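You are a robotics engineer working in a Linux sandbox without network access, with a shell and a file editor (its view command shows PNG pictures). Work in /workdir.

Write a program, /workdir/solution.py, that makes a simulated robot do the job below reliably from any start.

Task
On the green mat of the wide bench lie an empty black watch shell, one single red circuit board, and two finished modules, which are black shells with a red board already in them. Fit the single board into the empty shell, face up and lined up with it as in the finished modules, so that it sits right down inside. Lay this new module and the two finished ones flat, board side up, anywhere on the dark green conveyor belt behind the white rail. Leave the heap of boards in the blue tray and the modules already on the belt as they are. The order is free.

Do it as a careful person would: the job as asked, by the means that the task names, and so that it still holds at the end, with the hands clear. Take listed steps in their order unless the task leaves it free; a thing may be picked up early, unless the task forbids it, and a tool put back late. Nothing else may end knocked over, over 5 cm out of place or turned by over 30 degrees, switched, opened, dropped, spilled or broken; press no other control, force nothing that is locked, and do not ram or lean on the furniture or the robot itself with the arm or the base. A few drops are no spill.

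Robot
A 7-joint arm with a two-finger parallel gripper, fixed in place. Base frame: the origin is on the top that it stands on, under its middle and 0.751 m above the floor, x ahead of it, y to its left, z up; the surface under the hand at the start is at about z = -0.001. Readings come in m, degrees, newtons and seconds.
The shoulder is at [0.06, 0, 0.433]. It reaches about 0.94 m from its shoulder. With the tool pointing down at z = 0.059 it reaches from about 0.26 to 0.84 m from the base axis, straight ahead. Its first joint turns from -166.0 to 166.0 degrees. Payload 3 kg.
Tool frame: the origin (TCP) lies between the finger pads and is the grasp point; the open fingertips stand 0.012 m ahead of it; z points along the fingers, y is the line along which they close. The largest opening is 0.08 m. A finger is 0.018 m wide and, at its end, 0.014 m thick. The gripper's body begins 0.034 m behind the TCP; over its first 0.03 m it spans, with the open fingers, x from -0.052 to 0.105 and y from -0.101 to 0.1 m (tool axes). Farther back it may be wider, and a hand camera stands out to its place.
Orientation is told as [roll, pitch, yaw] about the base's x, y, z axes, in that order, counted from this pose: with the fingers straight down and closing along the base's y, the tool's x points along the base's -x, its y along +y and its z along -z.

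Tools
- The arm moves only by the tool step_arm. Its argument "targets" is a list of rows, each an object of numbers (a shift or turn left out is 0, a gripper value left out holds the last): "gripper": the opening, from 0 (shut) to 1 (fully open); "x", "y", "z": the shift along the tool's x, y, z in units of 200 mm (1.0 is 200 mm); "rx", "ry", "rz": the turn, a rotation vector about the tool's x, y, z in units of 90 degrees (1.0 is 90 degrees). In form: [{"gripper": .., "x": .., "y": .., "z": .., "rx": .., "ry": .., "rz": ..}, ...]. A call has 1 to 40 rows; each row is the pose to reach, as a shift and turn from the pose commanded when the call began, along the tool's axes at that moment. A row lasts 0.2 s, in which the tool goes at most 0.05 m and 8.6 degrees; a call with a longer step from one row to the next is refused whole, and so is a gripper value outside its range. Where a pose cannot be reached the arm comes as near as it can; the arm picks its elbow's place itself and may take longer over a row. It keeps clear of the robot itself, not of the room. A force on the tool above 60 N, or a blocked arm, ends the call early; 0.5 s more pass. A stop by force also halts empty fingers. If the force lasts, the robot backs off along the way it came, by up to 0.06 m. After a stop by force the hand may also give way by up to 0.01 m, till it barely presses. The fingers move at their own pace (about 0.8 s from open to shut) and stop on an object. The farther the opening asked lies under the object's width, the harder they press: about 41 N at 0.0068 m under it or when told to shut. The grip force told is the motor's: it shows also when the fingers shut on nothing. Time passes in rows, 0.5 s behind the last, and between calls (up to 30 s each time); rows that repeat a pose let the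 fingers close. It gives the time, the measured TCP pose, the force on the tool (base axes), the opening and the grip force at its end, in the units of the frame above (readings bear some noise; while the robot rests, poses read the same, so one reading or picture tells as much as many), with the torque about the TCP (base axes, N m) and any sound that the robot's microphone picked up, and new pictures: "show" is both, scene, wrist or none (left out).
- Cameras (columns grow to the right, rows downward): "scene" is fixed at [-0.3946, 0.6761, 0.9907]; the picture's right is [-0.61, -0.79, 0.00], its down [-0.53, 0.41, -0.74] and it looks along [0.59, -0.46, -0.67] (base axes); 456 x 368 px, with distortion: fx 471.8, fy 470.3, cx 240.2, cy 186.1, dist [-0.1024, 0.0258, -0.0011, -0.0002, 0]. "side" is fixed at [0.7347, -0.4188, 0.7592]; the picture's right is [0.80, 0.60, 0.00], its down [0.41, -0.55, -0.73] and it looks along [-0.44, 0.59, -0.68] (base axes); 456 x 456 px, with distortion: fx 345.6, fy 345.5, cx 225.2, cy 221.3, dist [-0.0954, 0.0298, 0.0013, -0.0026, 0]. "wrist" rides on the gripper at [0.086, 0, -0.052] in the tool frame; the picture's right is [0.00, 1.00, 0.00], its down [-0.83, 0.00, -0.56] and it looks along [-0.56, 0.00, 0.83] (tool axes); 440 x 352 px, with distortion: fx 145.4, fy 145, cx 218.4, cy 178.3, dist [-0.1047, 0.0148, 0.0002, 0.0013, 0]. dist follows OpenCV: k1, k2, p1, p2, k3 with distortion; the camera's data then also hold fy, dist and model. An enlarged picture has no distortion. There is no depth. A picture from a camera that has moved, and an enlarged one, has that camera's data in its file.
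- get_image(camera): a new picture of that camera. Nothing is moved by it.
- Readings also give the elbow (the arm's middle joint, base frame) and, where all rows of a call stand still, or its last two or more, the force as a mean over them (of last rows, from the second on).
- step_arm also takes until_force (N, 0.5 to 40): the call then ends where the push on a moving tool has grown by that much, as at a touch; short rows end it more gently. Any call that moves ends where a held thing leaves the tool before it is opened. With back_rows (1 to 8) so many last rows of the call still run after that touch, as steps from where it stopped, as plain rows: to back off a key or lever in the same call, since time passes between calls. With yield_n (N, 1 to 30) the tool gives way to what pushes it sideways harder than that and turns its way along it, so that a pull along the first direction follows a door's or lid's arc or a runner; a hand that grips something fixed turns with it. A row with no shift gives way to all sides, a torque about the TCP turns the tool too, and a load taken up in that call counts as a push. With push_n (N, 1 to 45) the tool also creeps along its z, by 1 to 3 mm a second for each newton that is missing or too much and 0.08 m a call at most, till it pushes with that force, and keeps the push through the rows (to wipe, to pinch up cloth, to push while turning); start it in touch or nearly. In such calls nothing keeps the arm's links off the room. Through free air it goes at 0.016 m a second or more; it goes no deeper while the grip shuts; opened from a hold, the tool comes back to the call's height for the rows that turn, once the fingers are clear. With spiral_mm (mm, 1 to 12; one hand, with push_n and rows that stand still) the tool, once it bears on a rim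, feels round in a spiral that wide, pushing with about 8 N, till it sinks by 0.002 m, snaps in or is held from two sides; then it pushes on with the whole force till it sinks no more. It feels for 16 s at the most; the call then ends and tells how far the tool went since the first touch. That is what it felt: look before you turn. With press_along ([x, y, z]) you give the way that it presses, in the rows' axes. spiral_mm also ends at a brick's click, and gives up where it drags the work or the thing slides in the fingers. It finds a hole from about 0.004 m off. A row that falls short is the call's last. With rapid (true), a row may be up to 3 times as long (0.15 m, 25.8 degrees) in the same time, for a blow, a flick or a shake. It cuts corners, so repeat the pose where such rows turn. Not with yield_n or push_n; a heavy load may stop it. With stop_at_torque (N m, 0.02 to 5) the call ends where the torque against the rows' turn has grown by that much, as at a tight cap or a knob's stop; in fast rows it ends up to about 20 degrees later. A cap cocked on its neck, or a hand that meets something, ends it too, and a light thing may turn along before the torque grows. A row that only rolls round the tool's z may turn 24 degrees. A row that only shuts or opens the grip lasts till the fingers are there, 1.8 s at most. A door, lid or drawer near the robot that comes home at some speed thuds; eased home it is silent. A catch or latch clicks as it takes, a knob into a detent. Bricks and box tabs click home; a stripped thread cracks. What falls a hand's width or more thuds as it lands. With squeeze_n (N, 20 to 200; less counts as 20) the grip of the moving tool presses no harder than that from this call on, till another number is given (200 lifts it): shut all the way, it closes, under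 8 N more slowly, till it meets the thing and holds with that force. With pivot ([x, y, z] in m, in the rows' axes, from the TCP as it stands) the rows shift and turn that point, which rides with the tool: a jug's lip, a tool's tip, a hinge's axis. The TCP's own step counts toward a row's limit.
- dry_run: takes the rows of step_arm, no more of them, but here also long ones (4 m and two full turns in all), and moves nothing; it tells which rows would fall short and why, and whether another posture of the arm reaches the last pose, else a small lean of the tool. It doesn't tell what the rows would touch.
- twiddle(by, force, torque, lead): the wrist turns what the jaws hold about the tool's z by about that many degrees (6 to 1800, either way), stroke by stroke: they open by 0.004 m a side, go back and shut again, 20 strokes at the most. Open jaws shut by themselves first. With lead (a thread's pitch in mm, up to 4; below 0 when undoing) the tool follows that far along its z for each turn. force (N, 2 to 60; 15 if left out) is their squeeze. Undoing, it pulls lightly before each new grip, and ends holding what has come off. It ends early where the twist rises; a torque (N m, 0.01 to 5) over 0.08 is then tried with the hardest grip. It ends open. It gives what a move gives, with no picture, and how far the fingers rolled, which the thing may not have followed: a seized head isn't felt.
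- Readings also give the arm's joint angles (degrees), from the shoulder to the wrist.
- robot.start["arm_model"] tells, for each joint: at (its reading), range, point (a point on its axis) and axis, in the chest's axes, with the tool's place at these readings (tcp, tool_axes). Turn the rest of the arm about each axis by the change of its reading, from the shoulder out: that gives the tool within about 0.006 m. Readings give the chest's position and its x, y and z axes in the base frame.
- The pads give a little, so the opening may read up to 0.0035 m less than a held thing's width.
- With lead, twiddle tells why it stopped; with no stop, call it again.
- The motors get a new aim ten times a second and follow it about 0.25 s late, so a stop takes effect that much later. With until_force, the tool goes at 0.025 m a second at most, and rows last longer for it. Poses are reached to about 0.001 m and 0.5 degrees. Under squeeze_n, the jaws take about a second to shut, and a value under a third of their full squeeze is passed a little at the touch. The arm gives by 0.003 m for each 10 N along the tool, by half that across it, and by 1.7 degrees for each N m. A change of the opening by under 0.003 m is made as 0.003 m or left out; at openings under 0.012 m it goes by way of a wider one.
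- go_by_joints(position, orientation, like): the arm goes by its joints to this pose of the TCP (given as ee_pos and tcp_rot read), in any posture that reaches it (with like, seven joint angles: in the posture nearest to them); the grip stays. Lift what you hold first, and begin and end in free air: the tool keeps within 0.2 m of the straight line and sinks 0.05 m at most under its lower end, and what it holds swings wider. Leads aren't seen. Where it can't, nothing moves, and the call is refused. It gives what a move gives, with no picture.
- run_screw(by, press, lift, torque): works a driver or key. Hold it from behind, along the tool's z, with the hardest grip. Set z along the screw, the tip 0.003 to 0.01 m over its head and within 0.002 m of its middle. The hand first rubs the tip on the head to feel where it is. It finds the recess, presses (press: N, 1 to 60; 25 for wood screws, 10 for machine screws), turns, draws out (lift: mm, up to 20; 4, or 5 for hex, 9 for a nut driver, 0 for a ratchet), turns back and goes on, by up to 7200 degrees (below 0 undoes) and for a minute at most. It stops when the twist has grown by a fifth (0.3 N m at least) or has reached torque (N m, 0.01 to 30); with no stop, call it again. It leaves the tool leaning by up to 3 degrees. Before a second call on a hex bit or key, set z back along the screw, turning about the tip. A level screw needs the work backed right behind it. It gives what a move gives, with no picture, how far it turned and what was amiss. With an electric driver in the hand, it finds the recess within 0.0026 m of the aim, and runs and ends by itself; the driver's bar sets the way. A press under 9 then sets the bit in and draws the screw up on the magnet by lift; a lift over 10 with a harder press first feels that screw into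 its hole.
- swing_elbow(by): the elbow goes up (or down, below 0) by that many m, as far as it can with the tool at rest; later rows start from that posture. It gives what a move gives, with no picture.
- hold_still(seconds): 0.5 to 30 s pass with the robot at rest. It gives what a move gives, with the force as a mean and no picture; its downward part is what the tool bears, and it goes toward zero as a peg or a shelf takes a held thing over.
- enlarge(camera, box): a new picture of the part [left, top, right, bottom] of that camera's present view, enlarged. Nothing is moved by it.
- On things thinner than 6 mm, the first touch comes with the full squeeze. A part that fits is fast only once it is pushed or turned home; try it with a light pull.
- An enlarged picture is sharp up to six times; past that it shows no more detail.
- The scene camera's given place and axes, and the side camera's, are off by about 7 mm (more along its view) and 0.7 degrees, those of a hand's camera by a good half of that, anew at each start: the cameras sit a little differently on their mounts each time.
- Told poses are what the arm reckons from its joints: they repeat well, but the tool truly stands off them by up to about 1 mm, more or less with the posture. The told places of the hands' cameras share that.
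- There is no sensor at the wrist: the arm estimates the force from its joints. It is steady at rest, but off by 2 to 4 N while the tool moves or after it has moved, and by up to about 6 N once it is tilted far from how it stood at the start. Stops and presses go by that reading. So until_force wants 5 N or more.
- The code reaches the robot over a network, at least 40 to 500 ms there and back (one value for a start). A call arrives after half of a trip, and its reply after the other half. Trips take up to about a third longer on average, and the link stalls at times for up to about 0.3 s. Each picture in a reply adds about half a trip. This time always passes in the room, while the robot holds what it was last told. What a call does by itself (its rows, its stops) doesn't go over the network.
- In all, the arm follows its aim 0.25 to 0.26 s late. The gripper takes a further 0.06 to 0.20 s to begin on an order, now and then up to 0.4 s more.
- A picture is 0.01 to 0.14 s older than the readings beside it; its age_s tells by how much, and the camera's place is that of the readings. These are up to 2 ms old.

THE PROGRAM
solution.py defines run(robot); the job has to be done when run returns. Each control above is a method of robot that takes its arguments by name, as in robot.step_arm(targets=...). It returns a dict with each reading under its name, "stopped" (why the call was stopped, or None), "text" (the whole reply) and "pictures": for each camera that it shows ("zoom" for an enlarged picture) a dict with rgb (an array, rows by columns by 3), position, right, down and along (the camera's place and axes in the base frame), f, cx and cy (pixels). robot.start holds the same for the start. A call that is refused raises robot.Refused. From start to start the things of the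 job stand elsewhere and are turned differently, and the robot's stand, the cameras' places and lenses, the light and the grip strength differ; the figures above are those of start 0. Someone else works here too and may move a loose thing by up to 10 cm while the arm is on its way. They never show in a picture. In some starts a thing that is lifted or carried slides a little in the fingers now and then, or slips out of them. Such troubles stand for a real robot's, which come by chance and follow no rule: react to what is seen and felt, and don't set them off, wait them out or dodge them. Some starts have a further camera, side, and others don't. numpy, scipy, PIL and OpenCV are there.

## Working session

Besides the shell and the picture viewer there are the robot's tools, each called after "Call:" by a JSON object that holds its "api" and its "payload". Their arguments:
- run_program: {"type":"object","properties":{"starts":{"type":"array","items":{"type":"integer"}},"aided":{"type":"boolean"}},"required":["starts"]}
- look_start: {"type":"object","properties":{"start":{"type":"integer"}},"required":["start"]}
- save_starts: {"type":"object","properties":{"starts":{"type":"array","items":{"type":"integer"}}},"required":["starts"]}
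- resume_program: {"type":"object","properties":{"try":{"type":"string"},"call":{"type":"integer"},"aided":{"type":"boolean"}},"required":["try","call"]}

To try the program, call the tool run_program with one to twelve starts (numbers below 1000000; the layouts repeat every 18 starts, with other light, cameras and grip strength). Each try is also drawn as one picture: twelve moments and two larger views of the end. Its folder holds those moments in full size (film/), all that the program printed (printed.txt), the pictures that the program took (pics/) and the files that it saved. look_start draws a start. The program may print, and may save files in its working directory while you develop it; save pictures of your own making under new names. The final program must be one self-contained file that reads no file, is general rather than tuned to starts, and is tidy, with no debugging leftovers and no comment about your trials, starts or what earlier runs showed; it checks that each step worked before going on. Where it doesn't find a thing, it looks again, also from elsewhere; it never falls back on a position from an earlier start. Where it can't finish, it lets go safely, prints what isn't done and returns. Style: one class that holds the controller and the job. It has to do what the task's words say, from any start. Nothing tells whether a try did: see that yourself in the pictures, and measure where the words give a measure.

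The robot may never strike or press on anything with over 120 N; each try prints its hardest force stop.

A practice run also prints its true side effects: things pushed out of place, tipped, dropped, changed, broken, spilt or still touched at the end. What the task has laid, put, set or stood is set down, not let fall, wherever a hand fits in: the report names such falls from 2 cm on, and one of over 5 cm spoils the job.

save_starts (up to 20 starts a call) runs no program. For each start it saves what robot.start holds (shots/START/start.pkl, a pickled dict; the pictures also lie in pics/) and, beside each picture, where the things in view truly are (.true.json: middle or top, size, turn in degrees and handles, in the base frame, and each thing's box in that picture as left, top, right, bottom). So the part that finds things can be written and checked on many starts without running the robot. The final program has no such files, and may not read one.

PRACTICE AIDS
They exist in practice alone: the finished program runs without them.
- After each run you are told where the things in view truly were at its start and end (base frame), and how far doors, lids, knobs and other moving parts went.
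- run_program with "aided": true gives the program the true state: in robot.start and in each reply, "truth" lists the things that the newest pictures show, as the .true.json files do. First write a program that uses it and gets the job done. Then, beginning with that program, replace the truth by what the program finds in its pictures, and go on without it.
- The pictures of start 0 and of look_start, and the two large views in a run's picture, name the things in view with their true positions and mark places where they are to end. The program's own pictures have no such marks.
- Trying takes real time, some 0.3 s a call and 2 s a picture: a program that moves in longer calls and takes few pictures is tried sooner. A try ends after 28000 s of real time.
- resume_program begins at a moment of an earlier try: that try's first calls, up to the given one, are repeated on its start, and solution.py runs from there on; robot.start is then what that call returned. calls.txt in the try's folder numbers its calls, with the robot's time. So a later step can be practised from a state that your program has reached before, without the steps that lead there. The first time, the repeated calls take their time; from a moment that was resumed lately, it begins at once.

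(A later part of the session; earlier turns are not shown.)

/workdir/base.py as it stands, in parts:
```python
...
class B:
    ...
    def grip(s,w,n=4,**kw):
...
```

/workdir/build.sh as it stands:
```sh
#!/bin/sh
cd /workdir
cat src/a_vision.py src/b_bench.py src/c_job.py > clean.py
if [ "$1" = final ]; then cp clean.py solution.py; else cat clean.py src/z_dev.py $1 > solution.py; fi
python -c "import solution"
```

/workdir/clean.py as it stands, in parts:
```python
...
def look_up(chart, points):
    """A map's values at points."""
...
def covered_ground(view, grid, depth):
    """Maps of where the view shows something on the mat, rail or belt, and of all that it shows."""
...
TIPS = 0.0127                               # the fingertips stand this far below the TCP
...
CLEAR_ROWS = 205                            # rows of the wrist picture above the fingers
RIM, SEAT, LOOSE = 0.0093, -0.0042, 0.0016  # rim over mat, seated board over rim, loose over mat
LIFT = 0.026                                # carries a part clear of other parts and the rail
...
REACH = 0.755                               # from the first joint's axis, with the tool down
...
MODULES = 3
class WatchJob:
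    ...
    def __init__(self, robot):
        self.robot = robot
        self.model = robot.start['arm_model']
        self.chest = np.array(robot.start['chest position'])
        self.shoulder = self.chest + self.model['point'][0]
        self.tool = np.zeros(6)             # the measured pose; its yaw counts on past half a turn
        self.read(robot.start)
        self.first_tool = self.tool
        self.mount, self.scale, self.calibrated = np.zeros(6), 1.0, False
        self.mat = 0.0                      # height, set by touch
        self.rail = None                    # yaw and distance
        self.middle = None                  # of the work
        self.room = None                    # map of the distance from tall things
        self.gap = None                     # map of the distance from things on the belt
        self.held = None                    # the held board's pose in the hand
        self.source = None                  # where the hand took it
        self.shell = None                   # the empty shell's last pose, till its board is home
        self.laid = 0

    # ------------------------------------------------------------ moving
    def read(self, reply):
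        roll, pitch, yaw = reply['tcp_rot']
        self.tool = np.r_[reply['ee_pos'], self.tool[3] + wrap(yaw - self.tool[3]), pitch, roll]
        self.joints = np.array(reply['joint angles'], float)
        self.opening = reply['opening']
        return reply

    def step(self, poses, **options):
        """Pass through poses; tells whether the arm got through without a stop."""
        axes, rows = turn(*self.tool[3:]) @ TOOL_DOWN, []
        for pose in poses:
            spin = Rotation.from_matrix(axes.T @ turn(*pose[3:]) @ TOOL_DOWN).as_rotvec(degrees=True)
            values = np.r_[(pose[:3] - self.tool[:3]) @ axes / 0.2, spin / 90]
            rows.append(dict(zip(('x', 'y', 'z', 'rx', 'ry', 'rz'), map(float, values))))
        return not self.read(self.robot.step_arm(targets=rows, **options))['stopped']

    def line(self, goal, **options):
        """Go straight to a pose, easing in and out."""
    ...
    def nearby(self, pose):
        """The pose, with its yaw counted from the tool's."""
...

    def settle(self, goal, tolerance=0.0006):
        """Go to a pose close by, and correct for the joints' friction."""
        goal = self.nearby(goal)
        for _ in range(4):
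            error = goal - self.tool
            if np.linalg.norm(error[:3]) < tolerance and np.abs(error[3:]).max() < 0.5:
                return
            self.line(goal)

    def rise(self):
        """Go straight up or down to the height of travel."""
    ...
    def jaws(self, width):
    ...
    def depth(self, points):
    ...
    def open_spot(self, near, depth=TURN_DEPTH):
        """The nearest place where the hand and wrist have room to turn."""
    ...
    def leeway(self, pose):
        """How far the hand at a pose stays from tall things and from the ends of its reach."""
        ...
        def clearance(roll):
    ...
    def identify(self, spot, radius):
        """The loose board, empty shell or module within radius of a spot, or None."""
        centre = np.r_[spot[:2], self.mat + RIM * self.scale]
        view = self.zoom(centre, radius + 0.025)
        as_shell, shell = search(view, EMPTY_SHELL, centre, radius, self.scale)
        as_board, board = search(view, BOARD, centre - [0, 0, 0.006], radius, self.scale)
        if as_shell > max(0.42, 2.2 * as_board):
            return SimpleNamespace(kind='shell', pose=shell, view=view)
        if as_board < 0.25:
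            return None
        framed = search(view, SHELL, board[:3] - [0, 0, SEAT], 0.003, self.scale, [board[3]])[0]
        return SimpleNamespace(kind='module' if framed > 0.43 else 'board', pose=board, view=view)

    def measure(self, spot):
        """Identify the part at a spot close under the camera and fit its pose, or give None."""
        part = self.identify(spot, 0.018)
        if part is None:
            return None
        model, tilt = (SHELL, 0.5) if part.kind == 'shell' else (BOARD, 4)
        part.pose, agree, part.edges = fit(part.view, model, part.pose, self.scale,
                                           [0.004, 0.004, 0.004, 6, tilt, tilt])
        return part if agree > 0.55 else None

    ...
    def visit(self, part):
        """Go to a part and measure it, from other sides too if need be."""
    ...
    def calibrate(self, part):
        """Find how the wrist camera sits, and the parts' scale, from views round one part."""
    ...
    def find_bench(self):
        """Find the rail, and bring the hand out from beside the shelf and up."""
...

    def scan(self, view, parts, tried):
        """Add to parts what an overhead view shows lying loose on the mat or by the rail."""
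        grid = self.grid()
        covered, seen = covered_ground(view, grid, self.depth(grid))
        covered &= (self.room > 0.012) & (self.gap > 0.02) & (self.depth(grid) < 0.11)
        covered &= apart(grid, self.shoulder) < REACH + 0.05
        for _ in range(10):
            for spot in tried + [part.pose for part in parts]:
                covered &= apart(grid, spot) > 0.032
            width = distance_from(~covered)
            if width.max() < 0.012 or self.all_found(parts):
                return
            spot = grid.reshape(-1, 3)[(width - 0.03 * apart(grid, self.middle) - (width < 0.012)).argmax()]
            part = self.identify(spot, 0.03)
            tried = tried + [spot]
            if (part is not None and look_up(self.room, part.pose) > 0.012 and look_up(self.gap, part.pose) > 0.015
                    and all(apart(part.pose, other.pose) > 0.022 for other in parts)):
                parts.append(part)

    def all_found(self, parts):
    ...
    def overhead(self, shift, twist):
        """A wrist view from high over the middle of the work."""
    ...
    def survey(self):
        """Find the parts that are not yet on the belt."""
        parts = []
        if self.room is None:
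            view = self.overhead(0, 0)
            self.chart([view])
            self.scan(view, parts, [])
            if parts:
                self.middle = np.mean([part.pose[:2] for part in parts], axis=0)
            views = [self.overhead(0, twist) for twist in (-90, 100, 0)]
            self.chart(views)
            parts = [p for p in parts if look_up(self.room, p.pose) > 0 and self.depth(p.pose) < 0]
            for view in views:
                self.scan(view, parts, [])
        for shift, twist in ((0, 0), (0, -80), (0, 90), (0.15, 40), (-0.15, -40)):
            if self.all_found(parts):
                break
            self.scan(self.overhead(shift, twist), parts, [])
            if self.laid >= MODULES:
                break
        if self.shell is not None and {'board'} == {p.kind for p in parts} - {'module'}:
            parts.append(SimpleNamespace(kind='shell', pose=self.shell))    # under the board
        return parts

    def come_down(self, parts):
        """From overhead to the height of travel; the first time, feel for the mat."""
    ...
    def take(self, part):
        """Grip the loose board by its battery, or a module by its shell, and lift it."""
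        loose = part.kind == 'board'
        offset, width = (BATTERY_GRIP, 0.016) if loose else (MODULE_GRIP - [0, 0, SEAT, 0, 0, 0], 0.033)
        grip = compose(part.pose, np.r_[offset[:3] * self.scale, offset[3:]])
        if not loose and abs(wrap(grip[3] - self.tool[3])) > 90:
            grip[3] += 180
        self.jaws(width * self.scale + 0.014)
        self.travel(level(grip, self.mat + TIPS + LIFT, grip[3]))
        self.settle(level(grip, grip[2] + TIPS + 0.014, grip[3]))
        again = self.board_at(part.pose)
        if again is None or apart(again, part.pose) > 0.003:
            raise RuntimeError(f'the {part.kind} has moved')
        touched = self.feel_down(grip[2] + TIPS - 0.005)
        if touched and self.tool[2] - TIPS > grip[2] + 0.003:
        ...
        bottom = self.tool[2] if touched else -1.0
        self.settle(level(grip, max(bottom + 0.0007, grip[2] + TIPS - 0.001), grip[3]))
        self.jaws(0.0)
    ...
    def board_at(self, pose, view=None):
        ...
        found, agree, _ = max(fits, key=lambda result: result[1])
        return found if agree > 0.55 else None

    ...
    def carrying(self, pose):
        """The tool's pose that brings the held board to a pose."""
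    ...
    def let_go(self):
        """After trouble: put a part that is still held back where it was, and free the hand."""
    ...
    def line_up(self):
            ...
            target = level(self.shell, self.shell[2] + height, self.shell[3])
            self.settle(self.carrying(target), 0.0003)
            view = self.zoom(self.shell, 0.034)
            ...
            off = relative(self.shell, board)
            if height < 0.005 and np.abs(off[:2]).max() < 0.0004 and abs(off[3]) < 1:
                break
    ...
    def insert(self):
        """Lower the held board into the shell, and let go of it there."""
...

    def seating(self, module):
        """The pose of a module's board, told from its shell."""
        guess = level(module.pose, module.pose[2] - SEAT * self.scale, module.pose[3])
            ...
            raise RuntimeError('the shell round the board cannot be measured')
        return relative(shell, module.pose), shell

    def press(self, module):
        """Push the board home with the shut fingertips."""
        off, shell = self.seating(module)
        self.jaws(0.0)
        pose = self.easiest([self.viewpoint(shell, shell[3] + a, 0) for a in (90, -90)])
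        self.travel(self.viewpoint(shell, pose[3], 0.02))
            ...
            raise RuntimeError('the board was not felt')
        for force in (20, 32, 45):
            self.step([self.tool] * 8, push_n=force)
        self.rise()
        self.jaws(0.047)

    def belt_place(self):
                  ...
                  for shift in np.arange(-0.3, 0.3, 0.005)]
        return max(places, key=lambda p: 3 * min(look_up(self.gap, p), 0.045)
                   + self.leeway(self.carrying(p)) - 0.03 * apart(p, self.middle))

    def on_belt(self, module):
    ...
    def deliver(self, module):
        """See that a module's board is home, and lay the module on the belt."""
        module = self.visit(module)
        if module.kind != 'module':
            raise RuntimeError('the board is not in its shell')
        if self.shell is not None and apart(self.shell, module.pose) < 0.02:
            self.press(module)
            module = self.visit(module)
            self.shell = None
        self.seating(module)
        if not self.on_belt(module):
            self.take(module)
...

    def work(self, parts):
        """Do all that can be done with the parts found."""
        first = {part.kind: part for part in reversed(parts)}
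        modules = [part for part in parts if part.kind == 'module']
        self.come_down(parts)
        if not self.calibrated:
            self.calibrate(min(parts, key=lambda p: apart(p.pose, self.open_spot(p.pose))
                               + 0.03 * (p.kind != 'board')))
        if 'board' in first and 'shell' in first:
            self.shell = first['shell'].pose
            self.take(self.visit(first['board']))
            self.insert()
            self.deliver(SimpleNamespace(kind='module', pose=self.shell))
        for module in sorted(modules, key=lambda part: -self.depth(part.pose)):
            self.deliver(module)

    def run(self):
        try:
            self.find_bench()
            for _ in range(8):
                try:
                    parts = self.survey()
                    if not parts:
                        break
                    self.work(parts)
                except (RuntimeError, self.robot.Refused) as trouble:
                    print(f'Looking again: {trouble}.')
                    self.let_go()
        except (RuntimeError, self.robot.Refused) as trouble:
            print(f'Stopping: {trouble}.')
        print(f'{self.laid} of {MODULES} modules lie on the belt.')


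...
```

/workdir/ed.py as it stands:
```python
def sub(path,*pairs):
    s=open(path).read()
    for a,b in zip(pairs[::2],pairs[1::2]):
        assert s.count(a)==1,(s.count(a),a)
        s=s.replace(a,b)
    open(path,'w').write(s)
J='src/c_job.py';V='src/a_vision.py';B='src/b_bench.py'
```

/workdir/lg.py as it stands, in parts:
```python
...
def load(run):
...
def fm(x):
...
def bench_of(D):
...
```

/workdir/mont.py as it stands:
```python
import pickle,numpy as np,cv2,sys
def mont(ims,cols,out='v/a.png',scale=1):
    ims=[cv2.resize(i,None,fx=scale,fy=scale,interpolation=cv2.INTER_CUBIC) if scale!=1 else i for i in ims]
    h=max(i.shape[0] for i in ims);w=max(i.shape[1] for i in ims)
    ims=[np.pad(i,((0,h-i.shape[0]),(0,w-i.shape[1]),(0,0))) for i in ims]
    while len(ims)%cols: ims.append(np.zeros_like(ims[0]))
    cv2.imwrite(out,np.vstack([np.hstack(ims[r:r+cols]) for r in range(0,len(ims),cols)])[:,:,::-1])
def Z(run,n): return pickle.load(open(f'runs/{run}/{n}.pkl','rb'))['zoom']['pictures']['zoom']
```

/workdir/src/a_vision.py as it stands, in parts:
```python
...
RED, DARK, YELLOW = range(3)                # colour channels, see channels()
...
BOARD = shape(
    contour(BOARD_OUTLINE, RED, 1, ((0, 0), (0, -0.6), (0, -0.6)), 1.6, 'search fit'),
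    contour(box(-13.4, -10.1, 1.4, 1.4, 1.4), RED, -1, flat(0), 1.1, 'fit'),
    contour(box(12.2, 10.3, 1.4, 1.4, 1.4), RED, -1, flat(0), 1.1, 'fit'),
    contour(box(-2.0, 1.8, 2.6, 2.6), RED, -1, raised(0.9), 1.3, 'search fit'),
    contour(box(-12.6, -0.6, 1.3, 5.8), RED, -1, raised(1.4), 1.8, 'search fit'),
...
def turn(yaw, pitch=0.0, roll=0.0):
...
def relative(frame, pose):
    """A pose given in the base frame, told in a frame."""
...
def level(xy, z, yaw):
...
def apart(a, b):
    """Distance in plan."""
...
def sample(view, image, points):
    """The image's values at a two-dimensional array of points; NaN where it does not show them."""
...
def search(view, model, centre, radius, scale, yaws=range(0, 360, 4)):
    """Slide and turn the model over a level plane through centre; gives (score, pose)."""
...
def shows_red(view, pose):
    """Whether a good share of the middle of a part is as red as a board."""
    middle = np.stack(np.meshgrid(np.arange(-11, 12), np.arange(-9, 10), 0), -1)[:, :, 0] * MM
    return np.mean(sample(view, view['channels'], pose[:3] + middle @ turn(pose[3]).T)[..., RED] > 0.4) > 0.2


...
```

View /workdir/v/a.png

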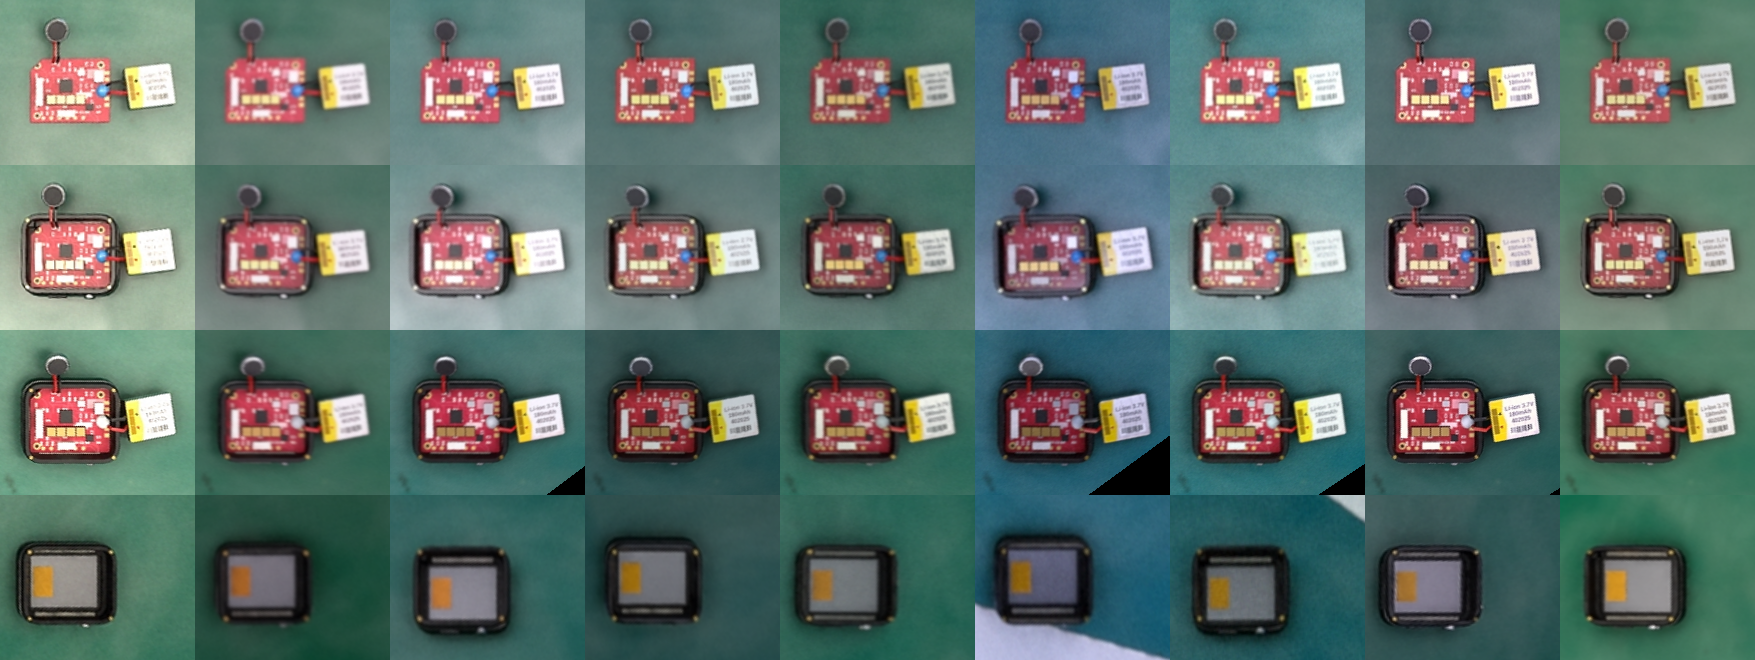

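```bash
cd /workdir && python - <<'E'
from ed import *
sub(V,"""    return np.mean(sample(view, view['channels'], pose[:3] + middle @ turn(pose[3]).T)[..., RED] > 0.4) > 0.2
""","""    red, green, _ = sample(view, view['rgb'].astype(np.float32), pose[:3] + middle @ turn(pose[3]).T).T
    return np.mean(red - green > 0.1 * (red + 30)) > 0.35
""",'"""Whether a good share of the middle of a part is as red as a board."""','"""Whether more of a part\'s middle is reddish than the orange tab of an empty shell."""')
sub(J,
"""        if as_shell > max(0.42, 2.2 * as_board):
            return SimpleNamespace(kind='shell', pose=shell, view=view)
        if as_board < 0.25:
""","""        if as_board < 0.22 or not shows_red(view, board):
""",
"""        as_board, board = search(view, BOARD, centre""","""        if as_shell > 0.42 and not shows_red(view, shell):
            return SimpleNamespace(kind='shell', pose=shell, view=view)
        as_board, board = search(view, BOARD, centre""",
"return part if agree > 0.55 else None","return part if agree > 0.5 else None",
"return found if agree > 0.55 else None","return found if agree > 0.5 else None",
# a lost part
"""        return not self.read(self.robot.step_arm(targets=rows, **options))['stopped']
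""","""        stopped = self.read(self.robot.step_arm(targets=rows, **options))['stopped']
        if stopped and self.held is not None:
            self.read(self.robot.hold_still(seconds=1.0)) if 'left the tool' in stopped else None
        return not stopped
""")
sub(J,"""        stopped = self.read(self.robot.step_arm(targets=rows, **options))['stopped']
        if stopped and self.held is not None:
            self.read(self.robot.hold_still(seconds=1.0)) if 'left the tool' in stopped else None
        return not stopped
""","""        return not self.read(self.robot.step_arm(targets=rows, **options))['stopped']
""",
"""        self.opening = reply['opening']
        return reply
""","""        self.opening = reply['opening']
        if self.held is not None and (self.opening < 0.008 or 'left the tool' in str(reply['stopped'])):
            self.held = None
            raise RuntimeError('a part slipped out of the fingers')
        return reply
""",
"""        self.tool = np.zeros(6)             # the measured pose; its yaw counts on past half a turn
        self.read(robot.start)
        self.first_tool = self.tool
""","",
"""        self.shell = None                   # the empty shell's last pose, till its board is home
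        self.laid = 0
""","""        self.parts = []                     # as last seen from overhead
        self.shell = None                   # the empty shell's last pose
        self.fitted = False                 # the loose board is pressed home
        self.laid = 0
        self.tool = np.zeros(6)             # the measured pose; its yaw counts on past half a turn
        self.read(robot.start)
        self.first_tool = self.tool
""",
# settling
"""    def settle(self, goal, tolerance=0.0006):
        \"\"\"Go to a pose close by, and correct for the joints' friction.\"\"\"
        goal = self.nearby(goal)
        for _ in range(4):
            error = goal - self.tool
            if np.linalg.norm(error[:3]) < tolerance and np.abs(error[3:]).max() < 0.5:
                return
            self.line(goal)
""","""    def settle(self, goal, tolerance=0.0008):
        \"\"\"Go to a pose close by, and correct for the joints' friction.\"\"\"
        goal = self.nearby(goal)
        for gain in (1.0, 0.7, 0.7, 0.7):
            error = goal - self.tool
            if max(apart(goal, self.tool), abs(error[2]) - 0.0003) < tolerance and np.abs(error[3:]).max() < 0.6:
                return
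            self.line(self.tool + gain * error)
""",
"self.settle(self.carrying(target), 0.0003)","self.settle(self.carrying(target), height / 8)",
"np.abs(off[:2]).max() < 0.0004 and","np.abs(off[:2]).max() < 0.0005 and",
"""        self.settle(level(grip, max(bottom + 0.0007, grip[2] + TIPS - 0.001), grip[3]))""",
"""        self.settle(level(grip, max(bottom + 0.0007, grip[2] + TIPS - 0.001), grip[3]), 0.0005)""",
# scanning
"""    def scan(self, view, parts, tried):""","""    def scan(self, view, parts):""",
"""        covered, seen = covered_ground(view, grid, self.depth(grid))
        covered &= (self.room > 0.012) & (self.gap > 0.02) & (self.depth(grid) < 0.11)
        covered &= apart(grid, self.shoulder) < REACH + 0.05
        for _ in range(10):
            for spot in tried + [part.pose for part in parts]:
                covered &= apart(grid, spot) > 0.032
""","""        depth = self.depth(grid)
        field = ((self.room > np.where(depth < -0.05, 0.012, 0.06)) & (self.gap > 0.015)
                 & (depth < 0.12) & (apart(grid, self.shoulder) < REACH + 0.05))
        covered = covered_ground(view, grid, depth)[0] & field
        for _ in range(10):
            for part in parts:
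                covered &= apart(grid, part.pose) > 0.03
""",
"""            tried = tried + [spot]
            if (part is not None and look_up(self.room, part.pose) > 0.012 and look_up(self.gap, part.pose) > 0.015
                    and all(apart(part.pose, other.pose) > 0.022 for other in parts)):
                parts.append(part)
""","""            if part and look_up(field, part.pose) and all(apart(part.pose, p.pose) > 0.022 for p in parts):
                parts.append(part)
            else:
                covered &= apart(grid, spot) > 0.03
""",
"""            self.scan(view, parts, [])
            if parts:""","""            self.scan(view, parts)
            if parts:""",
"""                self.scan(view, parts, [])
        for shift""","""                self.scan(view, parts)
        for shift""",
"self.scan(self.overhead(shift, twist), parts, [])","self.scan(self.overhead(shift, twist), parts)",
"if self.shell is not None and {'board'}","if self.shell is not None and {'board'}",
# pressing
"""        off, shell = self.seating(module)
        self.jaws(0.0)
""","""        shell = self.shell_round(module)
        self.jaws(0.0)
""",
"""        for force in (20, 32, 45):
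            self.step([self.tool] * 8, push_n=force)
        self.rise()
""","""        touch = self.tool[2]
        for force in (22, 33, 45):
            self.step([self.tool] * 8, push_n=force)
            if not firmly and touch - self.tool[2] > 0.0012:
                break
        self.rise()
""",
"def press(self, module):","def press(self, module, firmly):",
'''    def seating(self, module):
        """The pose of a module's board, told from its shell."""''','''    def shell_round(self, module):
        """The pose of the shell in which a module's board lies."""''',
"        return relative(shell, module.pose), shell\n",'''        return shell

    def proud(self, module):
        """How far a module's board stands above its seat."""
        return relative(self.shell_round(module), module.pose)[2] - SEAT * self.scale

    def seat(self, module):
        """Press the new module's board home, until it is seen to be there."""
        for attempt in range(3):
            self.shell = self.shell_round(module)
            off = relative(self.shell, module.pose)
            if np.abs(off[:2]).max() > 0.0015 or abs(off[3]) > 4 or off[2] > -0.0005:
                self.take(SimpleNamespace(kind='board', pose=module.pose))
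                self.insert()
            else:
                self.press(module, firmly=attempt > 0)
                self.fitted = True
            module = self.visit(SimpleNamespace(kind='module', pose=self.shell))
            self.fitted &= self.proud(module) < 0.0006
            if self.fitted:
                return module
        raise RuntimeError('the board does not sit right down in the shell')
''',
"RIM, SEAT, LOOSE = 0.0093, -0.0042, 0.0016","RIM, SEAT, LOOSE = 0.0093, -0.0044, 0.0016",
"""        if module.kind != 'module':
            raise RuntimeError('the board is not in its shell')
        if self.shell is not None and apart(self.shell, module.pose) < 0.02:
            self.press(module)
            module = self.visit(module)
            self.shell = None
        self.seating(module)
""","""        if module.kind != 'module':
            raise RuntimeError('the board is not in its shell')
        if self.shell is not None and not self.fitted:
            if apart(self.shell, module.pose) < 0.02 or self.proud(module) > 0.0006:
                module = self.seat(module)
""",
"""        return max(places, key=lambda p: 3 * min(look_up(self.gap, p), 0.045)
                   + self.leeway(self.carrying(p)) - 0.03 * apart(p, self.middle))
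""","""        others = [part.pose for part in self.parts if apart(part.pose, self.source) > 0.025]

        def merit(place):
            gap = min(look_up(self.gap, place), 0.045, *(apart(place, p) - 0.028 for p in others))
            return 3 * gap + self.leeway(self.carrying(place)) - 0.03 * apart(place, self.middle)

        return max(places, key=merit)
""",
'''    def work(self, parts):
        """Do all that can be done with the parts found."""
        first = {part.kind: part for part in reversed(parts)}
        modules = [part for part in parts if part.kind == 'module']
        self.come_down(parts)
        if not self.calibrated:
            self.calibrate(min(parts, key=lambda p: apart(p.pose, self.open_spot(p.pose))
                               + 0.03 * (p.kind != 'board')))
        if 'board' in first and 'shell' in first:
            self.shell = first['shell'].pose
            self.take(self.visit(first['board']))
            self.insert()
            self.deliver(SimpleNamespace(kind='module', pose=self.shell))
        for module in sorted(modules, key=lambda part: -self.depth(part.pose)):
            self.deliver(module)

    def run(self):
        try:
            self.find_bench()
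            for _ in range(8):
                try:
                    parts = self.survey()
                    if not parts:
                        break
                    self.work(parts)
                except (RuntimeError, self.robot.Refused) as trouble:
                    print(f'Looking again: {trouble}.')
                    self.let_go()
        except (RuntimeError, self.robot.Refused) as trouble:
            print(f'Stopping: {trouble}.')
        print(f'{self.laid} of {MODULES} modules lie on the belt.')
''','''    def work(self, postponed):
        """Do all that can be done with the parts found; the first so many of them come last."""
        self.come_down(self.parts)
        if not self.calibrated:
            parts = sorted(self.parts, key=lambda p: apart(p.pose, self.open_spot(p.pose))
                           + 0.03 * (p.kind != 'board'))
            self.calibrate(parts[postponed % len(parts)])
        shells = [part for part in self.parts if part.kind == 'shell']
        parts = sorted((part for part in self.parts if part.kind != 'shell'),
                       key=lambda p: (p.kind != 'board', -self.depth(p.pose)))
        for part in np.roll(parts, -postponed):
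            if part.kind == 'module':
                self.deliver(part)
            elif shells:
                self.shell, self.fitted = shells[0].pose, False
                self.take(SimpleNamespace(kind='board', pose=self.visit(part).pose))
                self.insert()
                self.deliver(SimpleNamespace(kind='module', pose=self.shell))

    def run(self):
        troubles = []                       # how many modules had been laid at each
        try:
            self.find_bench()
            while troubles.count(self.laid) < 8:
                try:
                    self.parts = self.survey()
                    if not self.parts:
                        break
                    laid = self.laid
                    self.work(troubles.count(laid) // 2)
                    if self.laid == laid:
                        raise RuntimeError('a part is missing')
                except (RuntimeError, self.robot.Refused) as trouble:
                    print(f'Looking again: {trouble}.')
                    troubles.append(self.laid)
                    self.let_go()
        except (RuntimeError, self.robot.Refused) as trouble:
            print(f'Stopping: {trouble}.')
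        if not self.fitted:
            print('Not done: the loose board was not seen to sit right down in the shell.')
        if self.laid < MODULES or self.parts:
            print(f'Not done: {self.laid} of {MODULES} modules are laid on the belt, and '
                  f'{len(self.parts)} parts were last seen off it.')
''')
E
./build.sh
```

```text
(no output)
```

Call:
{"api": "run_program", "payload": {"starts": [0,1,2,3,5,12], "aided": true}}

```text
start 0: the program ran to its end; ended at 241 s after 184 calls; force stops 0; side effects: none; picture: runs/009_start0/film.png
truly, at the start (base frame, m): wet-glued red circuit board middle [0.467, 0.102, 0.003], turned -50.0 degrees; work shell top [0.442, 0.3, 0.003], turned 87.0 degrees; black watch shell middle [0.442, 0.3, 0.004], turned 87.0 degrees; green conveyor belt middle [0.723, 0.4, -0.04], turned -50.0 degrees; wet-glued watch module middle [0.343, 0.215, 0.004], turned -64.0 degrees; cured watch module middle [0.303, -0.071, 0.004], turned -38.0 degrees; wet-glued red circuit board middle [0.355, 0.206, 0.006], turned -64.0 degrees; black watch module middle [0.629, 0.294, 0.409], turned -57.0 degrees; fitted red circuit board middle [0.642, 0.288, 0.41], turned -57.0 degrees; fitted red circuit board middle [0.666, 0.226, 0.407], turned -62.0 degrees; black watch module middle [0.613, 0.328, 0.406], turned 31.0 degrees; black watch module middle [0.666, 0.242, 0.406], turned -62.0 degrees; red circuit board middle [0.61, 0.338, 0.428], turned 153.0 degrees; fitted red circuit board middle [0.619, 0.34, 0.416], turned 31.0 degrees; black watch module middle [0.656, 0.314, 0.413], turned -55.0 degrees; red circuit board middle [0.644, 0.288, 0.433], turned 100.0 degrees
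truly, at the end (base frame, m): wet-glued red circuit board middle [0.59, 0.37, 0.002], turned 40.0 degrees; work shell top [0.584, 0.356, -0.001], turned 41.0 degrees; black watch shell middle [0.584, 0.356, 0.0], turned 41.0 degrees; green conveyor belt middle [0.723, 0.4, -0.04], turned -50.0 degrees; wet-glued watch module middle [0.553, 0.422, 0.0], turned -140.0 degrees; cured watch module middle [0.633, 0.299, 0.0], turned 40.0 degrees; black watch module middle [0.629, 0.294, 0.409], turned -57.0 degrees; black watch module middle [0.613, 0.328, 0.406], turned 31.0 degrees; red circuit board middle [0.61, 0.338, 0.428], turned 153.0 degrees; fitted red circuit board middle [0.642, 0.288, 0.41], turned -57.0 degrees; fitted red circuit board middle [0.619, 0.34, 0.416], turned 31.0 degrees; fitted red circuit board middle [0.666, 0.226, 0.407], turned -62.0 degrees; black watch module middle [0.666, 0.242, 0.406], turned -62.0 degrees; red circuit board middle [0.644, 0.288, 0.433], turned 100.0 degrees; light blue tray middle [0.536, 0.438, 0.423], turned -62.0 degrees; black watch module middle [0.656, 0.314, 0.413], turned -55.0 degrees
truly, parts that move: press lever turns from 0 (shut) to 88 (open) degrees: -0 at the start, -0 to -0 on the way, -0 at the end; slide table of the press slides from 0 (shut) to 75 (open) mm: 0 at the start, 0 to 0 on the way, 0 at the end; ram of the press slides from 0 (shut) to 41 (open) mm: 0 at the start, 0 to 0 on the way, 0 at the end
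Looking again: a part slipped out of the fingers.
wall 303 cpu 16

start 1: the program ran to its end; ended at 300 s after 205 calls; force stops 0; side effects: none; picture: runs/009_start1/film.png
truly, at the start (base frame, m): wet-glued red circuit board middle [0.453, 0.161, -0.004], turned -47.0 degrees; work shell top [0.452, 0.304, -0.004], turned 94.0 degrees; black watch shell middle [0.452, 0.304, -0.004], turned 94.0 degrees; green conveyor belt middle [0.693, 0.471, -0.047], turned -47.0 degrees; wet-glued watch module middle [0.323, 0.267, -0.004], turned -61.0 degrees; cured watch module middle [0.297, -0.02, -0.004], turned -35.0 degrees; wet-glued red circuit board middle [0.336, 0.259, -0.001], turned -61.0 degrees; heaped red circuit board middle [0.15, 0.398, 0.077], turned 10.0 degrees; heaped red circuit board middle [0.138, 0.407, 0.081], turned 115.0 degrees; black watch module middle [0.586, 0.394, 0.398], turned 34.0 degrees; light blue tray middle [0.504, 0.499, 0.415], turned -59.0 degrees; heaped red circuit board middle [0.176, 0.442, 0.066], turned 56.0 degrees; red circuit board middle [0.583, 0.404, 0.421], turned 156.0 degrees; heaped red circuit board middle [0.209, 0.469, 0.062], turned -104.0 degrees; black watch module middle [0.604, 0.361, 0.402], turned -54.0 degrees; heaped red circuit board middle [0.202, 0.49, 0.083], turned 85.0 degrees
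truly, at the end (base frame, m): wet-glued red circuit board middle [0.624, 0.368, -0.005], turned 43.0 degrees; work shell top [0.619, 0.354, -0.008], turned 43.0 degrees; black watch shell middle [0.619, 0.354, -0.008], turned 43.0 degrees; green conveyor belt middle [0.693, 0.471, -0.047], turned -47.0 degrees; wet-glued watch module middle [0.583, 0.418, -0.008], turned -137.0 degrees; cured watch module middle [0.519, 0.459, -0.008], turned 43.0 degrees; black watch module middle [0.604, 0.361, 0.402], turned -54.0 degrees; fitted red circuit board middle [0.618, 0.356, 0.402], turned -54.0 degrees; black watch module middle [0.586, 0.394, 0.398], turned 34.0 degrees; red circuit board middle [0.583, 0.404, 0.421], turned 156.0 degrees; fitted red circuit board middle [0.644, 0.295, 0.4], turned -59.0 degrees; black watch module middle [0.644, 0.311, 0.398], turned -59.0 degrees; fitted red circuit board middle [0.592, 0.406, 0.409], turned 34.0 degrees; red circuit board middle [0.62, 0.356, 0.425], turned 103.0 degrees; black watch module middle [0.631, 0.382, 0.405], turned -52.0 degrees; black watch module middle [0.627, 0.389, 0.418], turned -5.0 degrees
truly, parts that move: slide table of the press slides from 0 (shut) to 75 (open) mm: 0 at the start, 0 to 0 on the way, 0 at the end; ram of the press slides from 0 (shut) to 41 (open) mm: 0 at the start, 0 to 0 on the way, 0 at the end; press lever turns from 0 (shut) to 88 (open) degrees: -0 at the start, -0 to -0 on the way, -0 at the end
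Looking again: a part slipped out of the fingers.
Looking again: a part slipped out of the fingers.
Looking again: the module is not seen lying flat on the belt.
wall 338 cpu 19

start 2: the program ran to its end; ended at 330 s after 248 calls; force stops 0; side effects: none; picture: runs/009_start2/film.png
truly, at the start (base frame, m): wet-glued red circuit board middle [0.524, -0.045, 0.002], turned -136.0 degrees; work shell top [0.728, 0.005, 0.002], turned -110.0 degrees; black watch shell middle [0.728, 0.005, 0.002], turned -110.0 degrees; green conveyor belt middle [0.838, -0.279, -0.041], turned -136.0 degrees; wet-glued watch module middle [0.627, 0.087, 0.002], turned -150.0 degrees; cured watch module middle [0.339, 0.106, 0.002], turned -124.0 degrees; black phone middle [0.6, -0.368, 0.404], turned -140.0 degrees; fitted red circuit board middle [0.661, -0.235, 0.406], turned -148.0 degrees; press lever middle [0.215, -0.105, 0.259], turned to -0.0 degrees (shut 0.0, open 88.0); black hard case middle [0.509, -0.446, 0.404], turned -171.0 degrees; lid of the hard case middle [0.509, -0.446, 0.416], turned to -0.0 degrees (shut 0.0, open 150.0); black watch module middle [0.677, -0.234, 0.404], turned -148.0 degrees; fitted red circuit board middle [0.658, -0.287, 0.424], turned -118.0 degrees; black watch module middle [0.664, -0.306, 0.404], turned -57.0 degrees; black watch module middle [0.671, -0.278, 0.422], turned -118.0 degrees; black door fob middle [0.506, -0.456, 0.422], turned -161.0 degrees
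truly, at the end (base frame, m): wet-glued red circuit board middle [0.751, -0.191, 0.0], turned 134.0 degrees; work shell top [0.766, -0.195, -0.002], turned 133.0 degrees; black watch shell middle [0.766, -0.195, -0.002], turned 133.0 degrees; green conveyor belt middle [0.838, -0.279, -0.041], turned -136.0 degrees; wet-glued watch module middle [0.712, -0.246, -0.002], turned 134.0 degrees; cured watch module middle [0.657, -0.299, -0.002], turned 133.0 degrees; black watch module middle [0.726, -0.193, 0.408], turned -143.0 degrees; fitted red circuit board middle [0.721, -0.207, 0.408], turned -143.0 degrees; fitted red circuit board middle [0.661, -0.235, 0.406], turned -148.0 degrees; black watch module middle [0.759, -0.175, 0.404], turned -55.0 degrees; black watch module middle [0.677, -0.234, 0.404], turned -148.0 degrees; red circuit board middle [0.769, -0.171, 0.427], turned 67.0 degrees; red circuit board middle [0.721, -0.209, 0.431], turned 14.0 degrees; fitted red circuit board middle [0.771, -0.18, 0.415], turned -55.0 degrees; black watch module middle [0.748, -0.219, 0.411], turned -141.0 degrees; fitted red circuit board middle [0.734, -0.226, 0.409], turned -141.0 degrees
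truly, parts that move: press lever turns from 0 (shut) to 88 (open) degrees: -0 at the start, -0 to -0 on the way, -0 at the end; lid of the hard case turns from 0 (shut) to 150 (open) degrees: -0 at the start, -0 to -0 on the way, -0 at the end; ram of the press slides from 0 (shut) to 41 (open) mm: 0 at the start, 0 to 0 on the way, 0 at the end; slide table of the press slides from 0 (shut) to 75 (open) mm: 0 at the start, 0 to 0 on the way, 0 at the end
Looking again: a part slipped out of the fingers.
Looking again: the module is not seen lying flat on the belt.
Looking again: the module is not seen lying flat on the belt.
Looking again: the module is not seen lying flat on the belt.
wall 346 cpu 22

start 3: the program ran to its end; ended at 419 s after 253 calls; force stops 0; side effects: none; picture: runs/009_start3/film.png
truly, at the start (base frame, m): wet-glued red circuit board middle [0.509, -0.117, -0.005], turned -140.0 degrees; work shell top [0.706, -0.101, -0.005], turned 54.0 degrees; black watch shell middle [0.706, -0.101, -0.004], turned 54.0 degrees; green conveyor belt middle [0.806, -0.373, -0.048], turned -140.0 degrees; wet-glued watch module middle [0.622, 0.008, -0.004], turned -154.0 degrees; cured watch module middle [0.336, 0.048, -0.004], turned -128.0 degrees; black hard case middle [0.466, -0.515, 0.398], turned -175.0 degrees; press lever middle [0.197, -0.154, 0.253], turned to -0.0 degrees (shut 0.0, open 88.0); lid of the hard case middle [0.466, -0.515, 0.411], turned to -0.0 degrees (shut 0.0, open 150.0); black phone middle [0.562, -0.444, 0.398], turned -144.0 degrees; black door fob middle [0.462, -0.526, 0.418], turned -165.0 degrees; fitted red circuit board middle [0.633, -0.315, 0.399], turned -152.0 degrees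; black watch module middle [0.63, -0.387, 0.398], turned -61.0 degrees; fitted red circuit board middle [0.626, -0.367, 0.418], turned -122.0 degrees; black watch module middle [0.649, -0.316, 0.398], turned -152.0 degrees; black watch module middle [0.64, -0.36, 0.416], turned -122.0 degrees
truly, at the end (base frame, m): wet-glued red circuit board middle [0.739, -0.273, -0.006], turned -50.0 degrees; work shell top [0.725, -0.268, -0.009], turned -50.0 degrees; black watch shell middle [0.725, -0.268, -0.008], turned -50.0 degrees; green conveyor belt middle [0.806, -0.373, -0.048], turned -140.0 degrees; wet-glued watch module middle [0.682, -0.327, -0.008], turned 129.0 degrees; cured watch module middle [0.624, -0.374, -0.008], turned 130.0 degrees; black watch module middle [0.701, -0.279, 0.401], turned -147.0 degrees; fitted red circuit board middle [0.695, -0.292, 0.402], turned -147.0 degrees; fitted red circuit board middle [0.633, -0.315, 0.399], turned -152.0 degrees; black watch module middle [0.735, -0.262, 0.398], turned -59.0 degrees; black watch module middle [0.649, -0.316, 0.398], turned -152.0 degrees; red circuit board middle [0.745, -0.26, 0.42], turned 63.0 degrees; red circuit board middle [0.694, -0.294, 0.425], turned 10.0 degrees; fitted red circuit board middle [0.746, -0.268, 0.408], turned -59.0 degrees; black watch module middle [0.72, -0.306, 0.405], turned -145.0 degrees; fitted red circuit board middle [0.706, -0.312, 0.403], turned -145.0 degrees
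truly, parts that move: press lever turns from 0 (shut) to 88 (open) degrees: -0 at the start, -0 to -0 on the way, -0 at the end; lid of the hard case turns from 0 (shut) to 150 (open) degrees: -0 at the start, -0 to -0 on the way, -0 at the end; ram of the press slides from 0 (shut) to 41 (open) mm: 0 at the start, 0 to 0 on the way, 0 at the end; slide table of the press slides from 0 (shut) to 75 (open) mm: 0 at the start, 0 to 0 on the way, 0 at the end
Looking again: a part slipped out of the fingers.
Looking again: the module is not seen lying flat on the belt.
Looking again: a part slipped out of the fingers.
Looking again: a part slipped out of the fingers.
Looking again: the module is not seen lying flat on the belt.
wall 392 cpu 21

start 5: the program ran to its end; ended at 800 s after 473 calls; force stops 0; side effects: none; picture: runs/009_start5/film.png
truly, at the start (base frame, m): wet-glued red circuit board middle [0.524, -0.047, 0.002], turned -136.0 degrees; work shell top [0.753, -0.036, 0.002], turned 60.0 degrees; black watch shell middle [0.753, -0.036, 0.002], turned 60.0 degrees; green conveyor belt middle [0.837, -0.283, -0.041], turned -136.0 degrees; wet-glued watch module middle [0.628, 0.085, 0.002], turned -150.0 degrees; cured watch module middle [0.341, 0.106, 0.002], turned -124.0 degrees; bonded red circuit board middle [0.339, 0.091, 0.005], turned -124.0 degrees; wet-glued red circuit board middle [0.621, 0.072, 0.005], turned -150.0 degrees; ram of the press middle [0.215, -0.052, 0.154], slid to 0.0 (shut 0.0, open 0.041); press lever middle [0.215, -0.104, 0.26], turned to -0.0 degrees (shut 0.0, open 88.0); heaped red circuit board middle [0.706, 0.317, 0.065], turned -154.0 degrees; heaped red circuit board middle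 [0.757, 0.259, 0.083], turned -79.0 degrees; heaped red circuit board middle [0.699, 0.331, 0.049], turned -145.0 degrees; heaped red circuit board middle [0.766, 0.271, 0.087], turned 26.0 degrees; heaped red circuit board middle [0.726, 0.332, 0.076], turned -85.0 degrees; heaped red circuit board middle [0.718, 0.326, 0.075], turned -77.0 degrees
truly, at the end (base frame, m): wet-glued red circuit board middle [0.771, -0.19, 0.001], turned -47.0 degrees; work shell top [0.757, -0.185, -0.002], turned -48.0 degrees; black watch shell middle [0.757, -0.185, -0.002], turned -48.0 degrees; green conveyor belt middle [0.837, -0.283, -0.041], turned -136.0 degrees; wet-glued watch module middle [0.714, -0.249, -0.002], turned 133.0 degrees; cured watch module middle [0.659, -0.3, -0.002], turned 130.0 degrees; black watch module middle [0.726, -0.196, 0.408], turned -144.0 degrees; fitted red circuit board middle [0.721, -0.209, 0.408], turned -144.0 degrees; black watch module middle [0.759, -0.177, 0.404], turned -55.0 degrees; fitted red circuit board middle [0.66, -0.237, 0.406], turned -149.0 degrees; red circuit board middle [0.769, -0.174, 0.427], turned 67.0 degrees; black watch module middle [0.676, -0.236, 0.404], turned -149.0 degrees; red circuit board middle [0.721, -0.212, 0.431], turned 14.0 degrees; black watch module middle [0.747, -0.222, 0.411], turned -141.0 degrees; fitted red circuit board middle [0.733, -0.229, 0.41], turned -141.0 degrees; black watch module middle [0.755, -0.218, 0.424], turned -94.0 degrees
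truly, parts that move: ram of the press slides from 0 (shut) to 41 (open) mm: 0 at the start, 0 to 0 on the way, 0 at the end; press lever turns from 0 (shut) to 88 (open) degrees: -0 at the start, -0 to -0 on the way, -0 at the end; slide table of the press slides from 0 (shut) to 75 (open) mm: 0 at the start, 0 to 0 on the way, 0 at the end
Looking again: the module is not seen lying flat on the belt.
Looking again: the module is not seen lying flat on the belt.
Looking again: the empty shell is not where it was.
Looking again: the empty shell is not where it was.
Looking again: the empty shell is not where it was.
Not done: the loose board was not seen to sit right down in the shell.
wall 813 cpu 45

start 12: the program ran to its end; ended at 556 s after 323 calls; force stops 0; side effects: none; picture: runs/009_start12/film.png
truly, at the start (base frame, m): wet-glued red circuit board middle [0.452, -0.391, 0.0], turned -83.0 degrees; work shell top [0.54, -0.242, 0.0], turned 63.0 degrees; black watch shell middle [0.54, -0.242, 0.0], turned 63.0 degrees; green conveyor belt middle [0.829, -0.285, -0.043], turned -83.0 degrees; wet-glued watch module middle [0.41, -0.229, 0.0], turned -97.0 degrees; cured watch module middle [0.219, -0.445, 0.0], turned -71.0 degrees; wet-glued red circuit board middle [0.416, -0.243, 0.003], turned -97.0 degrees; heaped red circuit board middle [0.35, -0.021, 0.081], turned -26.0 degrees; heaped red circuit board middle [0.346, -0.006, 0.085], turned 79.0 degrees; heaped red circuit board middle [0.273, -0.026, 0.063], turned -101.0 degrees; heaped red circuit board middle [0.273, -0.002, 0.074], turned -32.0 degrees; heaped red circuit board middle [0.273, -0.011, 0.073], turned -24.0 degrees; heaped red circuit board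 middle [0.257, -0.024, 0.047], turned -92.0 degrees; heaped red circuit board middle [0.308, 0.002, 0.075], turned -176.0 degrees; heaped red circuit board middle [0.396, -0.001, 0.07], turned 20.0 degrees; heaped red circuit board middle [0.333, -0.002, 0.065], turned -169.0 degrees
truly, at the end (base frame, m): wet-glued red circuit board middle [0.709, -0.275, -0.001], turned 7.0 degrees; work shell top [0.697, -0.284, -0.004], turned 7.0 degrees; black watch shell middle [0.697, -0.284, -0.004], turned 7.0 degrees; green conveyor belt middle [0.829, -0.285, -0.043], turned -83.0 degrees; wet-glued watch module middle [0.707, -0.212, -0.004], turned -174.0 degrees; cured watch module middle [0.707, -0.358, -0.004], turned 7.0 degrees; black watch module middle [0.693, -0.321, 0.406], turned -91.0 degrees; fitted red circuit board middle [0.701, -0.333, 0.406], turned -91.0 degrees; fitted red circuit board middle [0.686, -0.398, 0.404], turned -96.0 degrees; black watch module middle [0.698, -0.284, 0.402], turned -2.0 degrees; red circuit board middle [0.701, -0.274, 0.425], turned 120.0 degrees; black watch module middle [0.695, -0.385, 0.402], turned -96.0 degrees; red circuit board middle [0.702, -0.335, 0.429], turned 66.0 degrees; fitted red circuit board middle [0.709, -0.277, 0.413], turned -2.0 degrees; black watch module middle [0.726, -0.32, 0.409], turned -88.0 degrees; fitted red circuit board middle [0.723, -0.335, 0.408], turned -88.0 degrees
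truly, parts that move: press lever turns from 0 (shut) to 88 (open) degrees: -0 at the start, -0 to -0 on the way, -0 at the end; slide table of the press slides from 0 (shut) to 75 (open) mm: 0 at the start, 0 to 0 on the way, 0 at the end; ram of the press slides from 0 (shut) to 41 (open) mm: 0 at the start, 0 to 0 on the way, 0 at the end
Looking again: the module is not seen lying flat on the belt.
Looking again: the board is not in its shell.
Looking again: the empty shell is not where it was.
Looking again: the board is not in its shell.
Looking again: the board is not in its shell.
Looking again: the board is not in its shell.
Looking again: the board is not in its shell.
Not done: the loose board was not seen to sit right down in the shell.
wall 602 cpu 34
```

```bash
cd /workdir && cat > tr.py <<'E'
from lg import *
for run in sys.argv[1:]:
    D=load(run); n=0; last=[]; fr=bench_of(D); worst=(9,); print('==',run)
    for e in D['log']:
        n=e.get('n',n)
        if e['t']=='refused': print(n,'REFUSED',e['name'],e['text'][:150])
        if e['t']=='call' and 'ee_pos' in e['reply']:
            r=e['reply']
            if fr:
                k,c=min(arm.clearance(D['start'],r['joint angles'],fr).items(),key=lambda k:k[1]); worst=min(worst,(c[0],k,n))
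            if r['stopped'] and ('feel_down' not in e['ctx'] or 'left' in r['stopped']): print(n,'/'.join(e['ctx'][-2:]),len(e['kw'].get('targets',[])),r['stopped'][:50])
        if e['t']=='fn':
            if e['name'] in('search','fit') and not isinstance(e['out'],str):
                last.append((n,e['name'][0]+e['args'][1][0]+'%.2f'%e['out'][e['name']=='fit']))
            if e['name']=='proud': print(n,'proud',fm(e['out']*1000 if not isinstance(e['out'],str) else e['out']))
            if e['name']=='calibrate': print(n,'cal',fm(np.r_[e['state']['mount'][:3],np.degrees(e['state']['mount'][3:])]),'%.3f'%e['state']['scale'])
            if isinstance(e['out'],str) and e['out'].startswith('raised') and not e['ctx'] and 'slipped' not in e['out']:
                print(n,e['out'][7:],' '.join(f'{a}:{b}' for a,b in last[-4:]))
    print('clear',worst)
E
python tr.py 009:0 009:1 009:2 009:3 009:5 009:12
```

```text
== 009:0
32 cal [-2.1 4.6 0.7|-0.1 -0.1 0.2] 1.005
86 proud -0.0566
96 deliver/travel 8 stopped in row 8: the held thing left the tool; th
clear (0.028, 'shelf', 178)
== 009:1
28 cal [1.6 2.7 -1.3|-0.2 -0.0 0.1] 1.009
71 proud 0.492
78 take/rise 3 stopped in row 3: the held thing left the tool; th
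104 deliver/travel 3 stopped in row 3: the held thing left the tool; th
139 the module is not seen lying flat on the belt 139:sE0.31 139:sB0.33 139:sS0.34 139:fB0.69
clear (0.032, 'shelf', 198)
== 009:2
30 cal [3.1 4.0 -0.9|-0.1 0.0 0.1] 1.002
43 find_shell/travel 7 stopped in row 5: the held thing left the tool; th
131 proud 0.088
149 the module is not seen lying flat on the belt 149:sE0.30 149:sB0.32 149:sS0.32 149:fB0.72
184 the module is not seen lying flat on the belt 184:sE0.30 184:sB0.34 184:sS0.34 184:fB0.73
224 the module is not seen lying flat on the belt 224:sE0.32 224:sB0.33 224:sS0.37 224:fB0.68
clear (0.019, 'shelf', 242)
== 009:3
29 cal [3.3 0.9 -1.8|-0.0 0.0 0.1] 1.009
41 find_shell/travel 20 stopped in row 6: the held thing left the tool; th
112 proud 0.597
151 the module is not seen lying flat on the belt 151:sE0.33 151:sB0.36 151:sS0.40 151:fB0.74
180 take/rise 3 stopped in row 3: the held thing left the tool; th
202 take/rise 3 stopped in row 3: the held thing left the tool; th
234 the module is not seen lying flat on the belt 234:sE0.35 234:sB0.34 234:sS0.42 234:fB0.74
clear (0.021, 'shelf', 247)
== 009:5
29 cal [1.1 5.0 9.4|-0.1 0.0 0.1] 1.019
129 proud 1.18
151 proud 0.824
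170 proud 0.6
208 the module is not seen lying flat on the belt 208:sE0.33 208:sB0.35 208:sS0.39 208:fB0.77
244 the module is not seen lying flat on the belt 244:sE0.32 244:sB0.33 244:sS0.35 244:fB0.74
306 the empty shell is not where it was 293:sF0.30 297:sF0.30 301:sF0.30 306:sF0.32
376 the empty shell is not where it was 363:sF0.30 367:sF0.31 371:sF0.31 376:sF0.32
446 the empty shell is not where it was 433:sF0.31 437:sF0.28 441:sF0.30 446:sF0.31
468 proud 0.396
clear (0.016, 'shelf', 467)
== 009:12
28 cal [-0.7 0.9 3.1|-0.2 -0.2 0.4] 0.998
71 proud 0.528
110 the module is not seen lying flat on the belt 110:sE0.33 110:sB0.28 110:sS0.40 110:fB0.67
125 the board is not in its shell 125:sE0.38 125:sB0.46 125:sS0.40 125:fB0.81
233 the empty shell is not where it was 220:sF0.28 224:sF0.27 228:sF0.31 233:sF0.26
259 the board is not in its shell 259:sE0.37 259:sB0.45 259:sS0.40 259:fB0.91
273 the board is not in its shell 273:sE0.37 273:sB0.46 273:sS0.40 273:fB0.88
288 the board is not in its shell 288:sE0.38 288:sB0.45 288:sS0.42 288:fB0.93
302 the board is not in its shell 302:sE0.37 302:sB0.45 302:sS0.41 302:fB0.93
316 proud 0.58
clear (0.02, 'shelf', 124)
```

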